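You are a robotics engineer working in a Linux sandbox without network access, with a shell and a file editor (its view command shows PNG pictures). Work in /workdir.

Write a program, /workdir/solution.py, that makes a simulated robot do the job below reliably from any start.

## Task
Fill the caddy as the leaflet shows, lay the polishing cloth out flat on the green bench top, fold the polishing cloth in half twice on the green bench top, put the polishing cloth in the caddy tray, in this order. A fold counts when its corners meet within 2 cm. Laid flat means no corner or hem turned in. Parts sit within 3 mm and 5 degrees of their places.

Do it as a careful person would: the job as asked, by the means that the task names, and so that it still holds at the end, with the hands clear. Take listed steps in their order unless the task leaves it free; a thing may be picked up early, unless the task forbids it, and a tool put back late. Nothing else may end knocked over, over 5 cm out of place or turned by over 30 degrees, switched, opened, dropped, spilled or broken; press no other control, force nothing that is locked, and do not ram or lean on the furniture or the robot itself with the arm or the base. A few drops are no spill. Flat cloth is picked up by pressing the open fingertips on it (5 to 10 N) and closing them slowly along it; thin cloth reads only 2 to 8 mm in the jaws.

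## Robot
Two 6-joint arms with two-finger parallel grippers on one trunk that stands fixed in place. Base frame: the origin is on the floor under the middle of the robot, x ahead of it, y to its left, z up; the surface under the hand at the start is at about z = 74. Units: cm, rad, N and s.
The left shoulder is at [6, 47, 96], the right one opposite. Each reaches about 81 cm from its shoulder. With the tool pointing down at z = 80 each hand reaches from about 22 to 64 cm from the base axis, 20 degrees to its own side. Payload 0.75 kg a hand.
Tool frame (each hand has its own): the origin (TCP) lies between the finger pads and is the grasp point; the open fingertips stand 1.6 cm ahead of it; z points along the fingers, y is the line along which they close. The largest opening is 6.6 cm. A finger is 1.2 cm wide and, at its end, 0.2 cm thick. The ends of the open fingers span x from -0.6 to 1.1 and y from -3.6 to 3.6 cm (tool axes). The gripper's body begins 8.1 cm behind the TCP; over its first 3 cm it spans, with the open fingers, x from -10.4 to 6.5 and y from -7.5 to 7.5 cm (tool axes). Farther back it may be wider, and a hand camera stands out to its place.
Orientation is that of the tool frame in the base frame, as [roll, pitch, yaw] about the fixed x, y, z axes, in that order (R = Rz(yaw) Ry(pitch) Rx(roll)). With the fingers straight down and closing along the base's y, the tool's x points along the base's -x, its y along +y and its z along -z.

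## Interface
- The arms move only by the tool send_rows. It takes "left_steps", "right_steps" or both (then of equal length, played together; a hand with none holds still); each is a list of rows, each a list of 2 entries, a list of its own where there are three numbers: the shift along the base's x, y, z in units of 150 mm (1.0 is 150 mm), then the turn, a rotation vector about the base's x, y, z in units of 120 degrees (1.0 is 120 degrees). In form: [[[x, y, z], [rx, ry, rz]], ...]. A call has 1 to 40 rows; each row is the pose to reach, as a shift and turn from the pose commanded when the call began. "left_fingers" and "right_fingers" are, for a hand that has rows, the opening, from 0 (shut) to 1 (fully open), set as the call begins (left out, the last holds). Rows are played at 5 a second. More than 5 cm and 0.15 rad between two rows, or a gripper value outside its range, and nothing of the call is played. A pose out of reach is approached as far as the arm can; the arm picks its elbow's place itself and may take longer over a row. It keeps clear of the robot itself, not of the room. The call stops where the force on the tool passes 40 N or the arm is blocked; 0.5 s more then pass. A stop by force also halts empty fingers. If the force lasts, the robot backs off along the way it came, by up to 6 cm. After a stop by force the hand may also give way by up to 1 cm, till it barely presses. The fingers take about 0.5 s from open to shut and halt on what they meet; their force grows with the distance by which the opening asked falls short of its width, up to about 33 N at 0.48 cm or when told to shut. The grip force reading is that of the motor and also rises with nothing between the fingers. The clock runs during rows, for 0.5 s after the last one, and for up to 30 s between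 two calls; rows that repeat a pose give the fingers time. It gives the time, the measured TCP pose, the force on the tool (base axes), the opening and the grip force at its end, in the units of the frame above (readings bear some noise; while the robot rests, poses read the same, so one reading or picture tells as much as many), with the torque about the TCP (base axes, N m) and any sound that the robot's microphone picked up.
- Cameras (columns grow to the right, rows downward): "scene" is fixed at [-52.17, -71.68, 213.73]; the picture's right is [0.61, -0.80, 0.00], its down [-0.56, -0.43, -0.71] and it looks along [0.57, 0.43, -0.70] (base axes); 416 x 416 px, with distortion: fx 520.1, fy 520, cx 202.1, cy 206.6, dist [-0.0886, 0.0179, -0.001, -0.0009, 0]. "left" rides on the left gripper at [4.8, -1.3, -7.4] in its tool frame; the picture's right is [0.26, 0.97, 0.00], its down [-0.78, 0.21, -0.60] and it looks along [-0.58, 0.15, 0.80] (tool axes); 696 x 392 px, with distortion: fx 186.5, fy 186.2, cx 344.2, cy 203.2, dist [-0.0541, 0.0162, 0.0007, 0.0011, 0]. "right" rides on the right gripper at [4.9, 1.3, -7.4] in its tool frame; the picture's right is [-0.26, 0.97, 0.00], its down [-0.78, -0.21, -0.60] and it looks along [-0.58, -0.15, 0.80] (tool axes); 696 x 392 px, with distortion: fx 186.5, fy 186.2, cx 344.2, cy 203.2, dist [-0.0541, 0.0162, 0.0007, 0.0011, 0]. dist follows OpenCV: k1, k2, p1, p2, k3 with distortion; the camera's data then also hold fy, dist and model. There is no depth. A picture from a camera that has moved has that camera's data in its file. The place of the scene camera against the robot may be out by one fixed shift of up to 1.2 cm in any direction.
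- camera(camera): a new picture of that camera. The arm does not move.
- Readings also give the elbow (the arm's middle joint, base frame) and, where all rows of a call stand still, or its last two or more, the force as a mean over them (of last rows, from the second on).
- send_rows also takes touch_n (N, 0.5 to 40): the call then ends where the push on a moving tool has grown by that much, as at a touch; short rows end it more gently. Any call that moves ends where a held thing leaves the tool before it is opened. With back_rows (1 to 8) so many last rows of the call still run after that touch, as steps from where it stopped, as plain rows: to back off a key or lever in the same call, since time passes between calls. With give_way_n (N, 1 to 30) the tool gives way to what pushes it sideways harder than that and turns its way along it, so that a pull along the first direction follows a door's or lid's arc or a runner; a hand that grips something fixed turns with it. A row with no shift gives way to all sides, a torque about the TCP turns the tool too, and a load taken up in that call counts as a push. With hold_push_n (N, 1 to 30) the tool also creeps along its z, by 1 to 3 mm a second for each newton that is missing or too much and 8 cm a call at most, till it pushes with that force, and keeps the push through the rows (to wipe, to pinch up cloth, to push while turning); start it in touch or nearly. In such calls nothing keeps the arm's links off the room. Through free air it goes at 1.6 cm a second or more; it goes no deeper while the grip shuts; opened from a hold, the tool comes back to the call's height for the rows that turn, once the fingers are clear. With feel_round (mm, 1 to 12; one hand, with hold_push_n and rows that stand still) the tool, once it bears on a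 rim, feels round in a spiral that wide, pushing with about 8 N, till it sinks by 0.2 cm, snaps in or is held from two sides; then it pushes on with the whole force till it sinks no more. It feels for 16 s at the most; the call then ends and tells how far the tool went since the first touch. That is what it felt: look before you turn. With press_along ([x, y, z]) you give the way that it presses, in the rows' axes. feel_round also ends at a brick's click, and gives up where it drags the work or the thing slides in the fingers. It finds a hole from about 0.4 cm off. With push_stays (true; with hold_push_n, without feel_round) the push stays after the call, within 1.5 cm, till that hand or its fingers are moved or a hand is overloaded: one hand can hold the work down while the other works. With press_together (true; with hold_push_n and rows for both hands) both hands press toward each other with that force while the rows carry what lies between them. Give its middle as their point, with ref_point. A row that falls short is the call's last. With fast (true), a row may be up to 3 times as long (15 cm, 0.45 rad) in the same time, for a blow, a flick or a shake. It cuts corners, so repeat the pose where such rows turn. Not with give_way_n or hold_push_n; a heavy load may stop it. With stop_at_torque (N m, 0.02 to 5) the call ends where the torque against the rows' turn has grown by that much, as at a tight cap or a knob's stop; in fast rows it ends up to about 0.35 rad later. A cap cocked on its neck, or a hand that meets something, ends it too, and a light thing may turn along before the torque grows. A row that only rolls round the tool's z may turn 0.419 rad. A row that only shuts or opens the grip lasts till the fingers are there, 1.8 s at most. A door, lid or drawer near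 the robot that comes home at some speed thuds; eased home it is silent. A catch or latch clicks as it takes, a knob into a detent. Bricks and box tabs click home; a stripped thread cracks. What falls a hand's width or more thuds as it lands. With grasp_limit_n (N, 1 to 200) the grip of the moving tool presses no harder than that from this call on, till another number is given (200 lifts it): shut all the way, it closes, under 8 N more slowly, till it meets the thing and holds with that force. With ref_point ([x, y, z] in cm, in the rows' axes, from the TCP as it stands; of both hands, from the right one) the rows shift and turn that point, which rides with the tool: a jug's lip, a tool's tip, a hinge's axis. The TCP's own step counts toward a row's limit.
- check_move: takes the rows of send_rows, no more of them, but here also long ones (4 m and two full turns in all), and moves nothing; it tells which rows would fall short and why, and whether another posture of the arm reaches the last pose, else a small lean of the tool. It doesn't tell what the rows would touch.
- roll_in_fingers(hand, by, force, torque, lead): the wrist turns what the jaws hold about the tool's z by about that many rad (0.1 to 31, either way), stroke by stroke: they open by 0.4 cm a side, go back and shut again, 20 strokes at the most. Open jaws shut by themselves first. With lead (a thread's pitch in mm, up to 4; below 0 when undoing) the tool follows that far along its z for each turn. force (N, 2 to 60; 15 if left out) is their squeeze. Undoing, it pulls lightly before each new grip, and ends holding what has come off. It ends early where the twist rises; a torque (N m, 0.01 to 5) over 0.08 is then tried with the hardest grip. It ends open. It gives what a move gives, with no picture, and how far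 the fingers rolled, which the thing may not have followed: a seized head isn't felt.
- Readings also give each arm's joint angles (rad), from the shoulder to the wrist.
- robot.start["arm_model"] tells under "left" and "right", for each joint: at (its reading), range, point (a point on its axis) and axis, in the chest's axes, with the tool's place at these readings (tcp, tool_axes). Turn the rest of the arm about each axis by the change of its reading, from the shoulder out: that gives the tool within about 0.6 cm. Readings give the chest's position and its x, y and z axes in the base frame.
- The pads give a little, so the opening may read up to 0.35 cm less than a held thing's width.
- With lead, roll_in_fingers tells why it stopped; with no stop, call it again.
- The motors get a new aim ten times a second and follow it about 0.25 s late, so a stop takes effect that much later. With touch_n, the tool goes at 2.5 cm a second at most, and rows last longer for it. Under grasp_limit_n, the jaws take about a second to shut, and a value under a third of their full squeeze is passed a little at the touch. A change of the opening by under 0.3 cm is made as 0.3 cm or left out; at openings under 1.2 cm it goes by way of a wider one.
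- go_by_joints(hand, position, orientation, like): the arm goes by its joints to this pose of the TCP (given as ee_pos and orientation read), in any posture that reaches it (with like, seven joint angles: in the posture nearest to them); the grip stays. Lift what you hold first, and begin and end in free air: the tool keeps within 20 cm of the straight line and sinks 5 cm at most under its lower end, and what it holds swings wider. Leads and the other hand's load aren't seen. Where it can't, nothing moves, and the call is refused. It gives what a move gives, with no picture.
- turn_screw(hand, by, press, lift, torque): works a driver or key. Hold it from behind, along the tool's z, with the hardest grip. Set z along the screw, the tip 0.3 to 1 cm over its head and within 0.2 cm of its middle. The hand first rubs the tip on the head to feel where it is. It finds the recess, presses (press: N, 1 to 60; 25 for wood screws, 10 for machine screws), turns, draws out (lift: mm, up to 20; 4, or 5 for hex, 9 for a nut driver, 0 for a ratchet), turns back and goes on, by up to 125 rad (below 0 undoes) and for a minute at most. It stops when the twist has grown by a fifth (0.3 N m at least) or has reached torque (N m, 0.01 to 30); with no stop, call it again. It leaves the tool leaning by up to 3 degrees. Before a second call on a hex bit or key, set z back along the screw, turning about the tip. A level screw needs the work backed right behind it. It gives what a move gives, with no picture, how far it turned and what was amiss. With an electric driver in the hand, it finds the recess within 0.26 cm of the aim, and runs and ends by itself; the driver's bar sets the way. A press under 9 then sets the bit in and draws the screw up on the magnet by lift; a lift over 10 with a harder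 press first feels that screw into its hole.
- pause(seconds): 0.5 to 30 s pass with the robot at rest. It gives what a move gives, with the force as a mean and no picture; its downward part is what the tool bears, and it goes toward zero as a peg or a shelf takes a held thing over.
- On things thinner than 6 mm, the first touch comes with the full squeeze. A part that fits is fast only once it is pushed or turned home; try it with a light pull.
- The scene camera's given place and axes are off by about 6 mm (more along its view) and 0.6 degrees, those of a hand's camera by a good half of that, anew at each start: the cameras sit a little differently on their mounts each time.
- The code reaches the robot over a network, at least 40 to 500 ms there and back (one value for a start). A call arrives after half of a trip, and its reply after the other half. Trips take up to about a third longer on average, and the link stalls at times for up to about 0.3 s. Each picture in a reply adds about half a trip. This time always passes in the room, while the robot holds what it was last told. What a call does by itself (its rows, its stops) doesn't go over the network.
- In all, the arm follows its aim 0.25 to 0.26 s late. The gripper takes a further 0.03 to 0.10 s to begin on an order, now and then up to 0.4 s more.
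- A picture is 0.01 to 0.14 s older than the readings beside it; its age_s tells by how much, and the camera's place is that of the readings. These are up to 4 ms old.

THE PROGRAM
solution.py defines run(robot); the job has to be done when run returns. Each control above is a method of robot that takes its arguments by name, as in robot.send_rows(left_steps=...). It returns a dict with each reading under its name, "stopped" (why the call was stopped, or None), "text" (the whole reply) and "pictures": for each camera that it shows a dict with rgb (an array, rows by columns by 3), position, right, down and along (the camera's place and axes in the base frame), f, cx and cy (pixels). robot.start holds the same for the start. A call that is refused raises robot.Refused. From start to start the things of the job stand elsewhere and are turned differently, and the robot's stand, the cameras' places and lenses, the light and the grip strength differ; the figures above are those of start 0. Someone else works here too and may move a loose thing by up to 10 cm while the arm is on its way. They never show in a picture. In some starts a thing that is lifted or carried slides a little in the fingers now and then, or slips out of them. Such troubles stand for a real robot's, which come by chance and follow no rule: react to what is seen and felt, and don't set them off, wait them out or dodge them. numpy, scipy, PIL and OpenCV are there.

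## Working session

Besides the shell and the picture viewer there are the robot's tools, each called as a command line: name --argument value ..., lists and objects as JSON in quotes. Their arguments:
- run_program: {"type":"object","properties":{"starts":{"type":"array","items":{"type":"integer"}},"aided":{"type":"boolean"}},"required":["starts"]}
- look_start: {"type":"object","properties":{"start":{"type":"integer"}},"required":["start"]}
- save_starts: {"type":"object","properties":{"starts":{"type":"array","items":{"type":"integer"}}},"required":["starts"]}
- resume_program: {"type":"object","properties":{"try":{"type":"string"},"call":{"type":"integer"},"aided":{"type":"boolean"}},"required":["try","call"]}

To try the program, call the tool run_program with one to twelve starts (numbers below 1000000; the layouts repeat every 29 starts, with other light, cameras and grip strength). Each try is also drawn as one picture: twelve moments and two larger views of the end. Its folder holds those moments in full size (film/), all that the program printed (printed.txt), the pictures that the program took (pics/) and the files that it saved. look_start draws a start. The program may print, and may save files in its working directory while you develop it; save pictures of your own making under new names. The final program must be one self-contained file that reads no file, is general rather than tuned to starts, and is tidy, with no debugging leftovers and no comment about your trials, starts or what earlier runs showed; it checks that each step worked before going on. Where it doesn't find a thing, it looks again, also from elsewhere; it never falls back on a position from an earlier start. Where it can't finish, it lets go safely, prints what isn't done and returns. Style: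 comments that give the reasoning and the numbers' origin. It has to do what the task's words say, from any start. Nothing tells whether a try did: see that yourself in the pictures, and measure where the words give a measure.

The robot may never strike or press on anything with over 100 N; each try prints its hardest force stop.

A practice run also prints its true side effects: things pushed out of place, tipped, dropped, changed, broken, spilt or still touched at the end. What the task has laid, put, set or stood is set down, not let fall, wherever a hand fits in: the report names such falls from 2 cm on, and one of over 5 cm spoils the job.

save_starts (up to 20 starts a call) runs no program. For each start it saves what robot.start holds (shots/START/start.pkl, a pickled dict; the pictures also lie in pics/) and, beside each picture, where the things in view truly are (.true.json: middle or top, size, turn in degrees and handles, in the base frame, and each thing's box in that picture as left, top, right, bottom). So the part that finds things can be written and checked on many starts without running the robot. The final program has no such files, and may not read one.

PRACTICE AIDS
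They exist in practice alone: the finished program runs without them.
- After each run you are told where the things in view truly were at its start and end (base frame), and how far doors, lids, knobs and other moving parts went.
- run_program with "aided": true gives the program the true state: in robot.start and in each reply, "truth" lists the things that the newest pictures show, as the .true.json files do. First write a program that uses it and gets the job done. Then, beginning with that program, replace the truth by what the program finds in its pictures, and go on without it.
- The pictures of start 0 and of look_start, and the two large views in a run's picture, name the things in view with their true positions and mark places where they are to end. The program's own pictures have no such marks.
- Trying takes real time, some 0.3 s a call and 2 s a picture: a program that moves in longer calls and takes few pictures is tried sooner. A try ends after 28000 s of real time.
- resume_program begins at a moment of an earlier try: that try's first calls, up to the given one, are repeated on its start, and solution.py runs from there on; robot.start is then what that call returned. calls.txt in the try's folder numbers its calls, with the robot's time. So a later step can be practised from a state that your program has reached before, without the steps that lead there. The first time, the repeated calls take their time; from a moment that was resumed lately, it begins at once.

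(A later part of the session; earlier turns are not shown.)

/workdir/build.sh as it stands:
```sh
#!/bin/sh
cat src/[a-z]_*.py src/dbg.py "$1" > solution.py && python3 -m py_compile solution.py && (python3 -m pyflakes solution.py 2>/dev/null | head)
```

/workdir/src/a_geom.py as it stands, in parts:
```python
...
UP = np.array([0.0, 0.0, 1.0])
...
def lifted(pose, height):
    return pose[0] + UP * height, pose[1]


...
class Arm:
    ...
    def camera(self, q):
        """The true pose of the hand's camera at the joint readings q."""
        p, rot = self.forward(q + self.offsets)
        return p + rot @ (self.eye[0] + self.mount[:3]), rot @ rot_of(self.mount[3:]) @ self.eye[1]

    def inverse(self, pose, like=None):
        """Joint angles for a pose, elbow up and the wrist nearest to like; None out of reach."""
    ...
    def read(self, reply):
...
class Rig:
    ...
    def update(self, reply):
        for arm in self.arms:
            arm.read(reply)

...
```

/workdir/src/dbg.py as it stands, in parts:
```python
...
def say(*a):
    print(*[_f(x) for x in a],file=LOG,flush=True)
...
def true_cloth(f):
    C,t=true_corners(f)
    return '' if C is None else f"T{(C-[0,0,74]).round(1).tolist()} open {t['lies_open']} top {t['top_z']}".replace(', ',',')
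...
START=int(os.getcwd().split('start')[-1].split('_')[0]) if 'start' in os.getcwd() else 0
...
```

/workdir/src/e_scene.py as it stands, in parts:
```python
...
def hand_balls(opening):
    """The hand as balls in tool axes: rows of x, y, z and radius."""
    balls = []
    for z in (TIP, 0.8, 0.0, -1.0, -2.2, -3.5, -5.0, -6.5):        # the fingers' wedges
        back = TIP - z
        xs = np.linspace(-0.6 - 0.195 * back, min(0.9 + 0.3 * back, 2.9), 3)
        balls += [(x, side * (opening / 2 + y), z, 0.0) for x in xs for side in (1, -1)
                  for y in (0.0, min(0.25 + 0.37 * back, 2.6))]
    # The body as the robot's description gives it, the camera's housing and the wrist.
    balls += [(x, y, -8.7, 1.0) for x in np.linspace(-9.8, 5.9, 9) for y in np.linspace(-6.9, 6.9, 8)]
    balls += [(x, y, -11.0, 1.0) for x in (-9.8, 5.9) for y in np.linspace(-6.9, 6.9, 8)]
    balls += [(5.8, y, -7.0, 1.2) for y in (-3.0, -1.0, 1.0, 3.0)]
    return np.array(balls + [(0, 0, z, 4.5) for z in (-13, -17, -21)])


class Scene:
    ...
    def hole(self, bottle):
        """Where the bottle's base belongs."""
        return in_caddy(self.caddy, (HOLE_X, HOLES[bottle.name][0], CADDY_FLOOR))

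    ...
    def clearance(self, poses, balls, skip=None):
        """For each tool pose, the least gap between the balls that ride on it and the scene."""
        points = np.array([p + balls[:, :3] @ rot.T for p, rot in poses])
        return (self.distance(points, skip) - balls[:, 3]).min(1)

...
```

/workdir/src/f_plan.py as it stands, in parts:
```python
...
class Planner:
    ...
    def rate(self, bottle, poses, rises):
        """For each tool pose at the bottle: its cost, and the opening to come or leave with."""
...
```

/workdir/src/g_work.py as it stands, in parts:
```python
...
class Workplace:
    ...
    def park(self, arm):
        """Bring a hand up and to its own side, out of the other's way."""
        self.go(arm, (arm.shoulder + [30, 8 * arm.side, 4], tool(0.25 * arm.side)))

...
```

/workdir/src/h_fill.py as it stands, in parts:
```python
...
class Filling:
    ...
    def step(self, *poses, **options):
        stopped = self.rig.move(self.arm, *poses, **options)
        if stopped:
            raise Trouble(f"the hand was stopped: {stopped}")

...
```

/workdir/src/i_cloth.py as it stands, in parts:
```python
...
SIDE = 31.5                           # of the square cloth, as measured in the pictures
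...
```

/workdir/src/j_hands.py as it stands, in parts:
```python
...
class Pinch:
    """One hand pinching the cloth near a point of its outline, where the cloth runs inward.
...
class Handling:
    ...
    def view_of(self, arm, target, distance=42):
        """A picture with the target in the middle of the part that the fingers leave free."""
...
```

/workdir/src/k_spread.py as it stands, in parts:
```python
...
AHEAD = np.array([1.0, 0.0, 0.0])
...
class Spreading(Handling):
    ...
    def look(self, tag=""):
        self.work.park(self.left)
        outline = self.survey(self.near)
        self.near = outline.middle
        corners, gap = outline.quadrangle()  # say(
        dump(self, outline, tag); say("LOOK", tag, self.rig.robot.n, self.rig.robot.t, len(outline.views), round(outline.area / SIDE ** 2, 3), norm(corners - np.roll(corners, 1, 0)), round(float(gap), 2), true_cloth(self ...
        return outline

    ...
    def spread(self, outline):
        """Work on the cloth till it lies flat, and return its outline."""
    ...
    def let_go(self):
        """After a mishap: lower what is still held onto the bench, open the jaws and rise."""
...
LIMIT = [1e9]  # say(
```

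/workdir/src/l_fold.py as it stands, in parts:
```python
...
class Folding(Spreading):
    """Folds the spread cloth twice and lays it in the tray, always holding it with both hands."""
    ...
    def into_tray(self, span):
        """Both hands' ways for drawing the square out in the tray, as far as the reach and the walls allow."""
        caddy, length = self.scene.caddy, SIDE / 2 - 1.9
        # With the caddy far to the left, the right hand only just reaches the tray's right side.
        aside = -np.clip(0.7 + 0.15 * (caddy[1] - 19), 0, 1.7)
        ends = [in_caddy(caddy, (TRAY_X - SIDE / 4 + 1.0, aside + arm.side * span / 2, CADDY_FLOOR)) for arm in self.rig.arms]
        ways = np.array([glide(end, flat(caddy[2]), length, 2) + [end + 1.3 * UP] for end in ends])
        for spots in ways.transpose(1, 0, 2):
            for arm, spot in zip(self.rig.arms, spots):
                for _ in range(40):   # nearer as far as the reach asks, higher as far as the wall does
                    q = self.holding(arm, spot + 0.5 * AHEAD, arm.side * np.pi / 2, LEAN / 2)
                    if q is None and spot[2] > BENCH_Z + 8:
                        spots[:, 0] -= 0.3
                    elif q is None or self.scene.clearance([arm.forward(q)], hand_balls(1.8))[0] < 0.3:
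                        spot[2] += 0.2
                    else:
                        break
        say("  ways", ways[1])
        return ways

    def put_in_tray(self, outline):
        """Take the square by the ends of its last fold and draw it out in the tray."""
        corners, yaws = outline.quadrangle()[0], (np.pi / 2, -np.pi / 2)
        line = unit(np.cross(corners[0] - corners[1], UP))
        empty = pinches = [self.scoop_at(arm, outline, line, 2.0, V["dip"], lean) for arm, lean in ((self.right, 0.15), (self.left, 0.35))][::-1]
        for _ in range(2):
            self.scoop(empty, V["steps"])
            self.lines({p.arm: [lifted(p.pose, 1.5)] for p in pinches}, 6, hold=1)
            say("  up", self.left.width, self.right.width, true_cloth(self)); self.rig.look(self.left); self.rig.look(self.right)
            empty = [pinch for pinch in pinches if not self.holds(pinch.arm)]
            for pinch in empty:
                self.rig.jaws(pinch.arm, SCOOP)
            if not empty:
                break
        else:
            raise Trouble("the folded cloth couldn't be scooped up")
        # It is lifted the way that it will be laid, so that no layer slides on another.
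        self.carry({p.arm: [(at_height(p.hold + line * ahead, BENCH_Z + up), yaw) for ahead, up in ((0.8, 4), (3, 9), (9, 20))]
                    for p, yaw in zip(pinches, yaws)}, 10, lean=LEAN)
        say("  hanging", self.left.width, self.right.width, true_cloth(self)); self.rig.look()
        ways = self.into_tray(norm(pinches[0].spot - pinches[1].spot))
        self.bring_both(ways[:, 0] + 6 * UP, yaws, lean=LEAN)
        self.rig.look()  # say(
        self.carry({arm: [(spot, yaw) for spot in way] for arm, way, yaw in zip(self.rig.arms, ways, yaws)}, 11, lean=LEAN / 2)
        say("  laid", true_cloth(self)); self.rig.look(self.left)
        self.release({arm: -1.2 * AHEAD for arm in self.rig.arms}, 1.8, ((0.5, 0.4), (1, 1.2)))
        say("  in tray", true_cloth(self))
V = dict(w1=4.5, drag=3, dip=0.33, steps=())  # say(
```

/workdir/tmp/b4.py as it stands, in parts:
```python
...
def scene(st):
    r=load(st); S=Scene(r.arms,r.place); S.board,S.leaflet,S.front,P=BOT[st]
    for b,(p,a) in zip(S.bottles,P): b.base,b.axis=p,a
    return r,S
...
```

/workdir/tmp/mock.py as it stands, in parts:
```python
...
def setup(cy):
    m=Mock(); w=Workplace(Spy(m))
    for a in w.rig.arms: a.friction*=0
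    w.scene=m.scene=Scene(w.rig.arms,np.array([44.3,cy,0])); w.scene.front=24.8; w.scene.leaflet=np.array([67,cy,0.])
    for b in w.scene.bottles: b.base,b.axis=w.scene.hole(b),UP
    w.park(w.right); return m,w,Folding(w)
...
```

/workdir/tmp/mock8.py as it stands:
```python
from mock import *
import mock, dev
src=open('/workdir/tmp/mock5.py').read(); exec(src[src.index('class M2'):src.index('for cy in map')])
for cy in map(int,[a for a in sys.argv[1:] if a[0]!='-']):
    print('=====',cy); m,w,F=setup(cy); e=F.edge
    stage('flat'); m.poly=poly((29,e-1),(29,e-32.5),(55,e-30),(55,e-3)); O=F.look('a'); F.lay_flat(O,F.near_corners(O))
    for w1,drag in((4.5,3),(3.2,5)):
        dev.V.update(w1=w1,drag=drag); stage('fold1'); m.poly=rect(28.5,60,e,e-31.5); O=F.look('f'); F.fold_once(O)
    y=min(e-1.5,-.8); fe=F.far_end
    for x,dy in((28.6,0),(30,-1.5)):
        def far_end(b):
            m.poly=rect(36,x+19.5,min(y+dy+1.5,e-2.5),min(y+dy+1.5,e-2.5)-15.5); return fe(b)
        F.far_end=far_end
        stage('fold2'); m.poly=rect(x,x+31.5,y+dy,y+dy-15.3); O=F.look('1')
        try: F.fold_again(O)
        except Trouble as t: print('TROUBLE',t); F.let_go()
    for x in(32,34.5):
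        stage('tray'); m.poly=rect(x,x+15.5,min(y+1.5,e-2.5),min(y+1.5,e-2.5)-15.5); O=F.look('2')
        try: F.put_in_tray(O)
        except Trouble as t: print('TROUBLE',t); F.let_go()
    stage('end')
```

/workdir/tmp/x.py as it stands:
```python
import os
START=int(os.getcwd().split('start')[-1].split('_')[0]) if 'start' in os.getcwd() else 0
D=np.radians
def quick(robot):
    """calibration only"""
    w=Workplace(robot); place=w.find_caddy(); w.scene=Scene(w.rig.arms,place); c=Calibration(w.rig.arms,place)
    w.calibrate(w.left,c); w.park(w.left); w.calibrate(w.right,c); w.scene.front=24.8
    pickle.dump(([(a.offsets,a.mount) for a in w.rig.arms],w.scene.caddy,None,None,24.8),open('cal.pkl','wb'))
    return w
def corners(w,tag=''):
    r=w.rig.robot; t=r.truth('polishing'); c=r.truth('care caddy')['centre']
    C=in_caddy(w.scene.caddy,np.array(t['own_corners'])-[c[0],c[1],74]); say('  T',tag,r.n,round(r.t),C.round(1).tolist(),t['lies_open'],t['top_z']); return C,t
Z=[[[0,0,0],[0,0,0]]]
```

View /workdir/tmp/v.png

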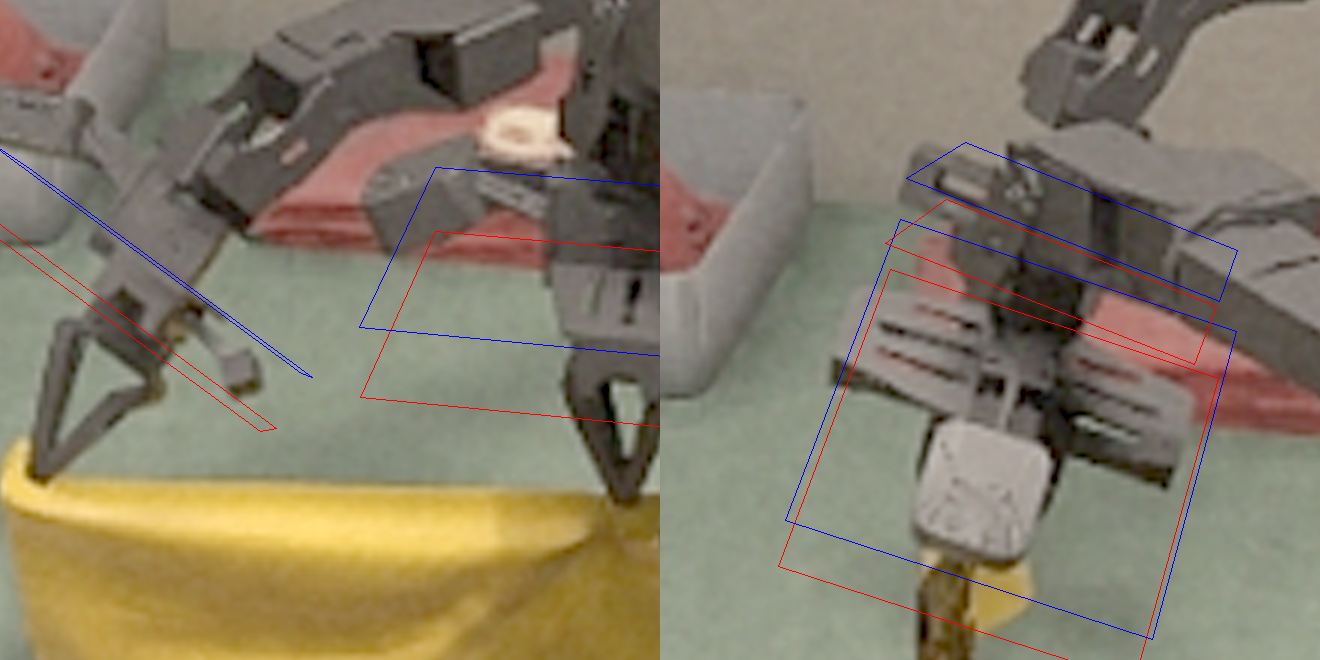

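```bash
cd /workdir; python3 - <<'EOF'
p='/workdir/src/e_scene.py'; s=open(p).read()
old=s[s.index("    # The body as the robot's description"):s.index("    balls += [(5.8, y, -7.0")]
new='''    # Within the spans that the robot's description gives, the body is a cross: the fingers' rail,
    # and a bar from the motor's housing to the camera. Behind it is the wrist.
    balls += [(x, y, -8.7, 1.0) for x in np.linspace(-9.8, 5.9, 9) for y in np.linspace(-6.9, 6.9, 8)
              if abs(x) < 4 or abs(y) < 3]
    balls += [(x, y, z, 1.0) for x, half in ((-10.2, 3), (-3, 6.9), (3, 6.9)) for y in np.linspace(-half, half, 4)
              for z in (-11, -13.5)]
'''
s=s.replace(old,new); open(p,'w').write(s)
EOF
cd tmp; time python3 mock8.py 14 19 29 2>&1 | cut -c1-200 | uniq
```

```text
===== 14
-- flat 4
-- fold1 60
-- fold1 110
-- fold2 161
  MOCK hands 1.3 [ 32.42 -15.37  84.4 ]
-- fold2 229
-- tray 298
TROUBLE the right hand can't reach the cloth's end
-- tray 317
  MOCK hands 1.4 [35.37 -5.41 82.45]
  MOCK hands 1.2 [ 35.57 -16.9   78.03]
  MOCK hands 1.2 [ 35.59 -16.9   77.31]
  MOCK hands 1.2 [ 35.59 -16.9   76.23]
  MOCK hands 1.2 [ 35.59 -16.9   76.78]
  MOCK hands 1.5 [ 35.45 -16.88  77.82]
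  MOCK hands 0.5 [35.73  8.07 80.7 ]
  MOCK hands 0.6 [33.17 19.93 77.46]
  MOCK hands 0.6 [33.27  8.   77.46]
  MOCK hands 0.5 [32.1   8.07 81.73]
-- end 358
===== 19
-- flat 4
-- fold1 57
-- fold1 107
-- fold2 157
  MOCK hands 1.4 [ 33.67 -12.98  85.69]
-- fold2 225
  MOCK hands 1.7 [ 33.94 -15.56  84.56]
-- tray 293
TROUBLE the right hand can't reach the cloth's end
-- tray 313
  MOCK hands 1.5 [35.37 -1.41 82.45]
  MOCK hands 1.3 [ 35.59 -12.96  77.58]
  MOCK hands 1.3 [ 35.59 -12.96  76.23]
  MOCK hands 1.3 [ 35.59 -12.96  77.88]
  MOCK hands 1.5 [ 35.46 -12.96  77.81]
  MOCK hands 1.5 [33.21 12.12 77.42]
  MOCK hands 1.5 [33.15 24.25 77.46]
  MOCK hands 1.5 [33.21 12.12 77.42]
  MOCK hands 1.3 [32.04 12.18 80.31]
-- end 355
===== 29
-- flat 4
-- fold1 57
-- fold1 107
-- fold2 157
  MOCK hands 1.4 [ 33.67 -12.98  85.69]
-- fold2 225
  MOCK hands 1.7 [ 33.94 -15.56  84.56]
-- tray 293
TROUBLE the right hand can't reach the cloth's end
-- tray 312
  MOCK hands 1.5 [35.37 -1.41 82.45]
  MOCK hands 1.3 [ 35.59 -12.96  77.58]
  MOCK hands 1.3 [ 35.59 -12.96  76.23]
  MOCK hands 1.3 [ 35.59 -12.96  77.88]
  MOCK hands 1.5 [ 35.46 -12.96  77.81]
  MOCK straight right 1.3 [43.89 20.32 91.56] [1.06 1.07 0.72 0.   0.13 2.63]
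-- end 354
real	0m32.048s
user	0m30.881s
sys	0m0.996s
```

```bash
cd /workdir/tmp; cat > t1.py <<'EOF'
from mock import *
m,w,F=setup(19)
for arm,y,leans in((F.right,-13,(.1,.15,.22)),(F.right,-17,(.15,)),(F.left,-1.4,(.3,.35,.45)),(F.left,-5.4,(.35,))):
  for lean in leans:
    for dip in(.2,.26,.33):
        row=[]
        for x in(31,32,33,34,35):
            e=np.array([x,y,74.1]); p=Pinch(arm,e,AHEAD,e+AHEAD*(np.cos(dip)*2.25-.6),arm.side*np.pi/2+.08*(arm is F.right),4.5,dip,lean)
            q=arm.inverse(p.pose); b=hand_balls(4.5); g=F.scene.clearance([lifted(p.pose,.5)],b[b[:,2]<-.9])[0]
            row.append(f"{'ok' if np.isfinite(F.rate(p)) else 'NO'} q3 {q[3]:5.2f} q4 {q[4]:5.2f} g {g:.1f}")
        print(arm.name,y,lean,dip,' | '.join(row))
EOF
python3 t1.py; grep -n "def posture_cost" -A22 ../src/f_plan.py
```

```text
right -13 0.1 0.2 ok q3 -0.19 q4  0.48 g 2.8 | ok q3 -0.18 q4  0.49 g 2.8 | ok q3 -0.17 q4  0.50 g 2.8 | ok q3 -0.15 q4  0.51 g 2.8 | ok q3 -0.14 q4  0.52 g 2.8
right -13 0.1 0.26 ok q3 -0.34 q4  0.43 g 2.7 | ok q3 -0.32 q4  0.44 g 2.7 | ok q3 -0.30 q4  0.45 g 2.7 | ok q3 -0.28 q4  0.46 g 2.7 | ok q3 -0.26 q4  0.47 g 2.7
right -13 0.1 0.33 NO q3 -0.54 q4  0.40 g 2.6 | NO q3 -0.52 q4  0.40 g 2.6 | ok q3 -0.49 q4  0.40 g 2.6 | ok q3 -0.47 q4  0.41 g 2.6 | ok q3 -0.45 q4  0.42 g 2.6
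right -13 0.15 0.2 ok q3 -0.13 q4  0.42 g 2.8 | ok q3 -0.11 q4  0.43 g 2.8 | ok q3 -0.10 q4  0.44 g 2.8 | ok q3 -0.08 q4  0.45 g 2.8 | ok q3 -0.07 q4  0.47 g 2.8
right -13 0.15 0.26 ok q3 -0.29 q4  0.37 g 2.7 | ok q3 -0.26 q4  0.38 g 2.7 | ok q3 -0.24 q4  0.39 g 2.7 | ok q3 -0.22 q4  0.40 g 2.7 | ok q3 -0.20 q4  0.41 g 2.7
right -13 0.15 0.33 NO q3 -0.53 q4  0.33 g 2.5 | NO q3 -0.50 q4  0.33 g 2.5 | ok q3 -0.47 q4  0.34 g 2.5 | ok q3 -0.44 q4  0.34 g 2.5 | ok q3 -0.41 q4  0.35 g 2.5
right -13 0.22 0.2 ok q3  0.01 q4  0.34 g 2.7 | ok q3  0.03 q4  0.35 g 2.7 | ok q3  0.04 q4  0.37 g 2.7 | ok q3  0.05 q4  0.38 g 2.7 | ok q3  0.07 q4  0.40 g 2.7
right -13 0.22 0.26 ok q3 -0.18 q4  0.28 g 2.6 | ok q3 -0.14 q4  0.29 g 2.6 | ok q3 -0.11 q4  0.30 g 2.6 | ok q3 -0.09 q4  0.31 g 2.6 | ok q3 -0.06 q4  0.33 g 2.6
right -13 0.22 0.33 NO q3 -0.50 q4  0.23 g 2.5 | ok q3 -0.45 q4  0.24 g 2.5 | ok q3 -0.40 q4  0.24 g 2.5 | ok q3 -0.35 q4  0.25 g 2.5 | ok q3 -0.30 q4  0.26 g 2.5
right -17 0.15 0.2 ok q3 -0.10 q4  0.35 g 2.8 | ok q3 -0.08 q4  0.36 g 2.8 | ok q3 -0.07 q4  0.37 g 2.8 | ok q3 -0.05 q4  0.39 g 2.8 | ok q3 -0.04 q4  0.40 g 2.8
right -17 0.15 0.26 ok q3 -0.29 q4  0.29 g 2.7 | ok q3 -0.26 q4  0.30 g 2.7 | ok q3 -0.23 q4  0.31 g 2.7 | ok q3 -0.21 q4  0.32 g 2.7 | ok q3 -0.18 q4  0.33 g 2.7
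right -17 0.15 0.33 NO q3 -0.62 q4  0.25 g 2.5 | NO q3 -0.57 q4  0.25 g 2.5 | ok q3 -0.52 q4  0.26 g 2.5 | ok q3 -0.48 q4  0.26 g 2.5 | ok q3 -0.43 q4  0.27 g 2.5
left -1.4 0.3 0.2 ok q3 -0.06 q4  0.53 g 2.6 | ok q3 -0.05 q4  0.55 g 2.6 | ok q3 -0.03 q4  0.56 g 2.6 | ok q3 -0.02 q4  0.57 g 2.6 | ok q3 -0.01 q4  0.59 g 2.6
left -1.4 0.3 0.26 ok q3 -0.19 q4  0.49 g 2.5 | ok q3 -0.17 q4  0.50 g 2.5 | ok q3 -0.15 q4  0.51 g 2.5 | ok q3 -0.13 q4  0.53 g 2.5 | ok q3 -0.12 q4  0.54 g 2.5
left -1.4 0.3 0.33 NO q3 -0.36 q4  0.46 g 2.4 | NO q3 -0.34 q4  0.46 g 2.4 | ok q3 -0.32 q4  0.47 g 2.4 | ok q3 -0.29 q4  0.48 g 2.4 | ok q3 -0.27 q4  0.49 g 2.4
left -1.4 0.35 0.2 ok q3 -0.00 q4  0.46 g 2.6 | ok q3  0.01 q4  0.47 g 2.6 | ok q3  0.03 q4  0.49 g 2.6 | ok q3  0.04 q4  0.50 g 2.6 | ok q3  0.06 q4  0.52 g 2.6
left -1.4 0.35 0.26 ok q3 -0.15 q4  0.41 g 2.5 | ok q3 -0.12 q4  0.43 g 2.5 | ok q3 -0.10 q4  0.44 g 2.5 | ok q3 -0.08 q4  0.45 g 2.5 | ok q3 -0.06 q4  0.46 g 2.5
left -1.4 0.35 0.33 NO q3 -0.35 q4  0.38 g 2.4 | NO q3 -0.32 q4  0.38 g 2.4 | ok q3 -0.29 q4  0.39 g 2.3 | ok q3 -0.26 q4  0.40 g 2.4 | ok q3 -0.24 q4  0.41 g 2.4
left -1.4 0.45 0.2 ok q3  0.20 q4  0.32 g 1.5 | ok q3  0.22 q4  0.33 g 1.4 | ok q3  0.23 q4  0.35 g 1.5 | ok q3  0.24 q4  0.37 g 1.9 | ok q3  0.26 q4  0.39 g 2.4
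left -1.4 0.45 0.26 ok q3  0.02 q4  0.26 g 1.5 | ok q3  0.05 q4  0.28 g 1.3 | ok q3  0.08 q4  0.29 g 1.3 | ok q3  0.11 q4  0.31 g 1.7 | ok q3  0.13 q4  0.32 g 2.3
left -1.4 0.45 0.33 NO q3 -0.29 q4  0.22 g 1.5 | ok q3 -0.23 q4  0.23 g 1.2 | ok q3 -0.18 q4  0.24 g 1.2 | ok q3 -0.13 q4  0.25 g 1.4 | ok q3 -0.09 q4  0.26 g 2.0
left -5.4 0.35 0.2 ok q3 -0.03 q4  0.56 g 2.6 | ok q3 -0.02 q4  0.58 g 2.6 | ok q3 -0.00 q4  0.59 g 2.6 | ok q3  0.01 q4  0.61 g 2.6 | ok q3  0.02 q4  0.62 g 2.6
left -5.4 0.35 0.26 ok q3 -0.15 q4  0.52 g 2.5 | ok q3 -0.13 q4  0.53 g 2.5 | ok q3 -0.11 q4  0.54 g 2.5 | ok q3 -0.10 q4  0.56 g 2.5 | ok q3 -0.08 q4  0.57 g 2.5
left -5.4 0.35 0.33 NO q3 -0.31 q4  0.48 g 2.4 | ok q3 -0.29 q4  0.49 g 2.4 | ok q3 -0.27 q4  0.50 g 2.4 | ok q3 -0.24 q4  0.51 g 2.4 | ok q3 -0.22 q4  0.52 g 2.4
28:def posture_cost(arm, pose, rise, bend=0.35, roll=2.7):
29-    """How awkward it is to come down on a pose from so high above it; infinite if it can't be done.
30-
31-    The wrist must stay bent, as straightened it is singular and the arm can't follow a line.
32-    """
33-    cost = 0.0
34-    for at in (pose, lifted(pose, rise)):
35-        q = arm.inverse(at)
36-        if q is None or q[4] < bend or not arm.within_limits(q) or abs(q[5]) > roll:
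37-            return np.inf
38-        cost = max(cost, 2 * max(0.7 - q[4], 0) + 2 * max(0.75 - q[2], 0) + 0.1 * abs(q[3]) + 0.05 * abs(q[5]))
39-    return cost
40-
41-
42-class Planner:
43-    """Chooses how to take a bottle and where to put it.
44-
45-    Only a nearly end-on grip lets the camera watch the base go into its hole. A bottle that
46-    can't be taken so is first stood up in a free place, or, failing that, laid down there.
47-    """
48-
49-    def __init__(self, arm, scene):
50-        self.arm, self.scene = arm, scene
```

```bash
cd /workdir; sed -i 's/((self.right, 0.15), (self.left, 0.35))/((self.right, 0.18), (self.left, 0.39))/; s/dip=0.33, steps/dip=0.28, steps/; s/LEAN \/ 2/0.28/g' src/l_fold.py
cat > tmp/e18.py <<'EOF'
def seat(w):
    for b in w.scene.bottles: b.base,b.axis,b.seated=w.scene.hole(b),UP,True
def main(robot):
    w=quick(robot); seat(w); F=Folding(w); LIMIT[0]=500
    V.update(w1=(4.5,3.2)[START%2],drag=(3,5)[START//2%2],**[dict(dip=.28,steps=()),dict(dip=.28,steps=(3.2,1.8)),dict(dip=.18,steps=(3.5,2.5,1.5))][START%3]); say('V',V)
    try: O=F.spread(F.look('heap'))
    except Abort: return
    say('FLAT',robot.n,robot.t)
    for step,tag,lo,hi in((F.fold_once,'fold1',.42,.58),(F.fold_again,'fold2',.2,.33),(F.put_in_tray,'',0,0)):
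        for k in range(2):
            area=O.area
            try: step(O); break
            except Trouble as t:
                say('TROUBLE',tag,t); F.let_go(); O=F.look('trouble')
                if k or abs(O.area/area-1)>.06 or robot.t>660: return
        if tag:
            O=F.look(tag)
            if not lo<O.area/SIDE**2<hi: return
    w.park(w.right); F.view_of(F.left,[40,w.scene.caddy[1],74],26); say('END',robot.n,robot.t,true_cloth(F))
EOF
cd tmp; python3 mock8.py 14 19 29 2>&1 | cut -c1-200 | uniq | grep -v "hands 1.[5-9]"; python3 mock8.py 29 -v | grep ways | head -2; python3 mock8.py 24 -v | grep ways | head -1
```

```text
===== 14
-- flat 4
-- fold1 60
-- fold1 110
-- fold2 161
  MOCK hands 1.3 [ 32.42 -15.37  84.4 ]
-- fold2 229
-- tray 298
  MOCK hands 2.0 [ 33.   -16.79  77.79]
  MOCK hands 1.1 [37.07  8.03 82.32]
  MOCK hands 1.4 [33.11 20.   77.44]
  MOCK hands 1.4 [33.23  7.92 77.44]
  MOCK hands 1.3 [32.06  7.99 81.7 ]
-- tray 345
  MOCK hands 1.1 [37.07  8.03 82.32]
  MOCK hands 1.4 [33.11 19.99 77.44]
  MOCK hands 1.4 [33.23  7.92 77.44]
  MOCK hands 1.3 [32.06  7.99 81.7 ]
-- end 392
===== 19
-- flat 4
-- fold1 57
-- fold1 107
-- fold2 157
  MOCK hands 1.4 [ 33.67 -12.98  85.69]
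-- fold2 225
-- tray 293
  MOCK hands 2.0 [33.09 -1.35 82.36]
  MOCK hands 2.0 [ 33.   -12.81  77.78]
-- tray 341
-- end 387
===== 29
-- flat 4
-- fold1 57
-- fold1 107
-- fold2 157
  MOCK hands 1.4 [ 33.67 -12.98  85.69]
-- fold2 225
-- tray 293
  MOCK hands 2.0 [33.09 -1.35 82.36]
  MOCK hands 2.0 [ 33.   -12.81  77.78]
  MOCK straight right 1.5 [43.73 20.29 95.37] [ 1.06  1.01  0.73 -0.    0.15  2.63]
  MOCK straight right 1.4 [43.75 20.31 94.11] [ 1.06  1.03  0.73 -0.    0.14  2.63]
  MOCK straight left 1.5 [33.03 33.19 77.44] [0.47 0.22 2.49 0.   0.15 2.04]
-- tray 340
  MOCK straight right 1.2 [43.57 20.32 89.93] [ 1.06  1.09  0.73 -0.    0.12  2.63]
  MOCK straight left 1.5 [33.03 33.22 77.44] [0.47 0.22 2.49 0.   0.15 2.04]
-- end 387
  ways [[44.48, 21.61, 88.87], [43.2, 21.61, 86.65], [39.96, 21.61, 83.74], [36.14, 21.61, 79.86], [34.28, 21.61, 78.35], [33.42, 21.61, 78.1]]
  ways [[44.78, 21.58, 88.87], [43.2, 21.58, 86.65], [39.96, 21.58, 83.74], [36.14, 21.58, 79.86], [34.28, 21.58, 78.35], [33.42, 21.58, 78.1]]
  ways [[49.28, 16.86, 88.87], [44.1, 16.86, 86.65], [39.96, 16.86, 83.74], [36.14, 16.86, 79.86], [34.28, 16.86, 76.95], [33.42, 16.86, 75.9]]
```

```bash
cd /workdir; cat tmp/x.py tmp/e18.py > tmp/e.py; ./build.sh tmp/e.py
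```

```text
(no output)
```

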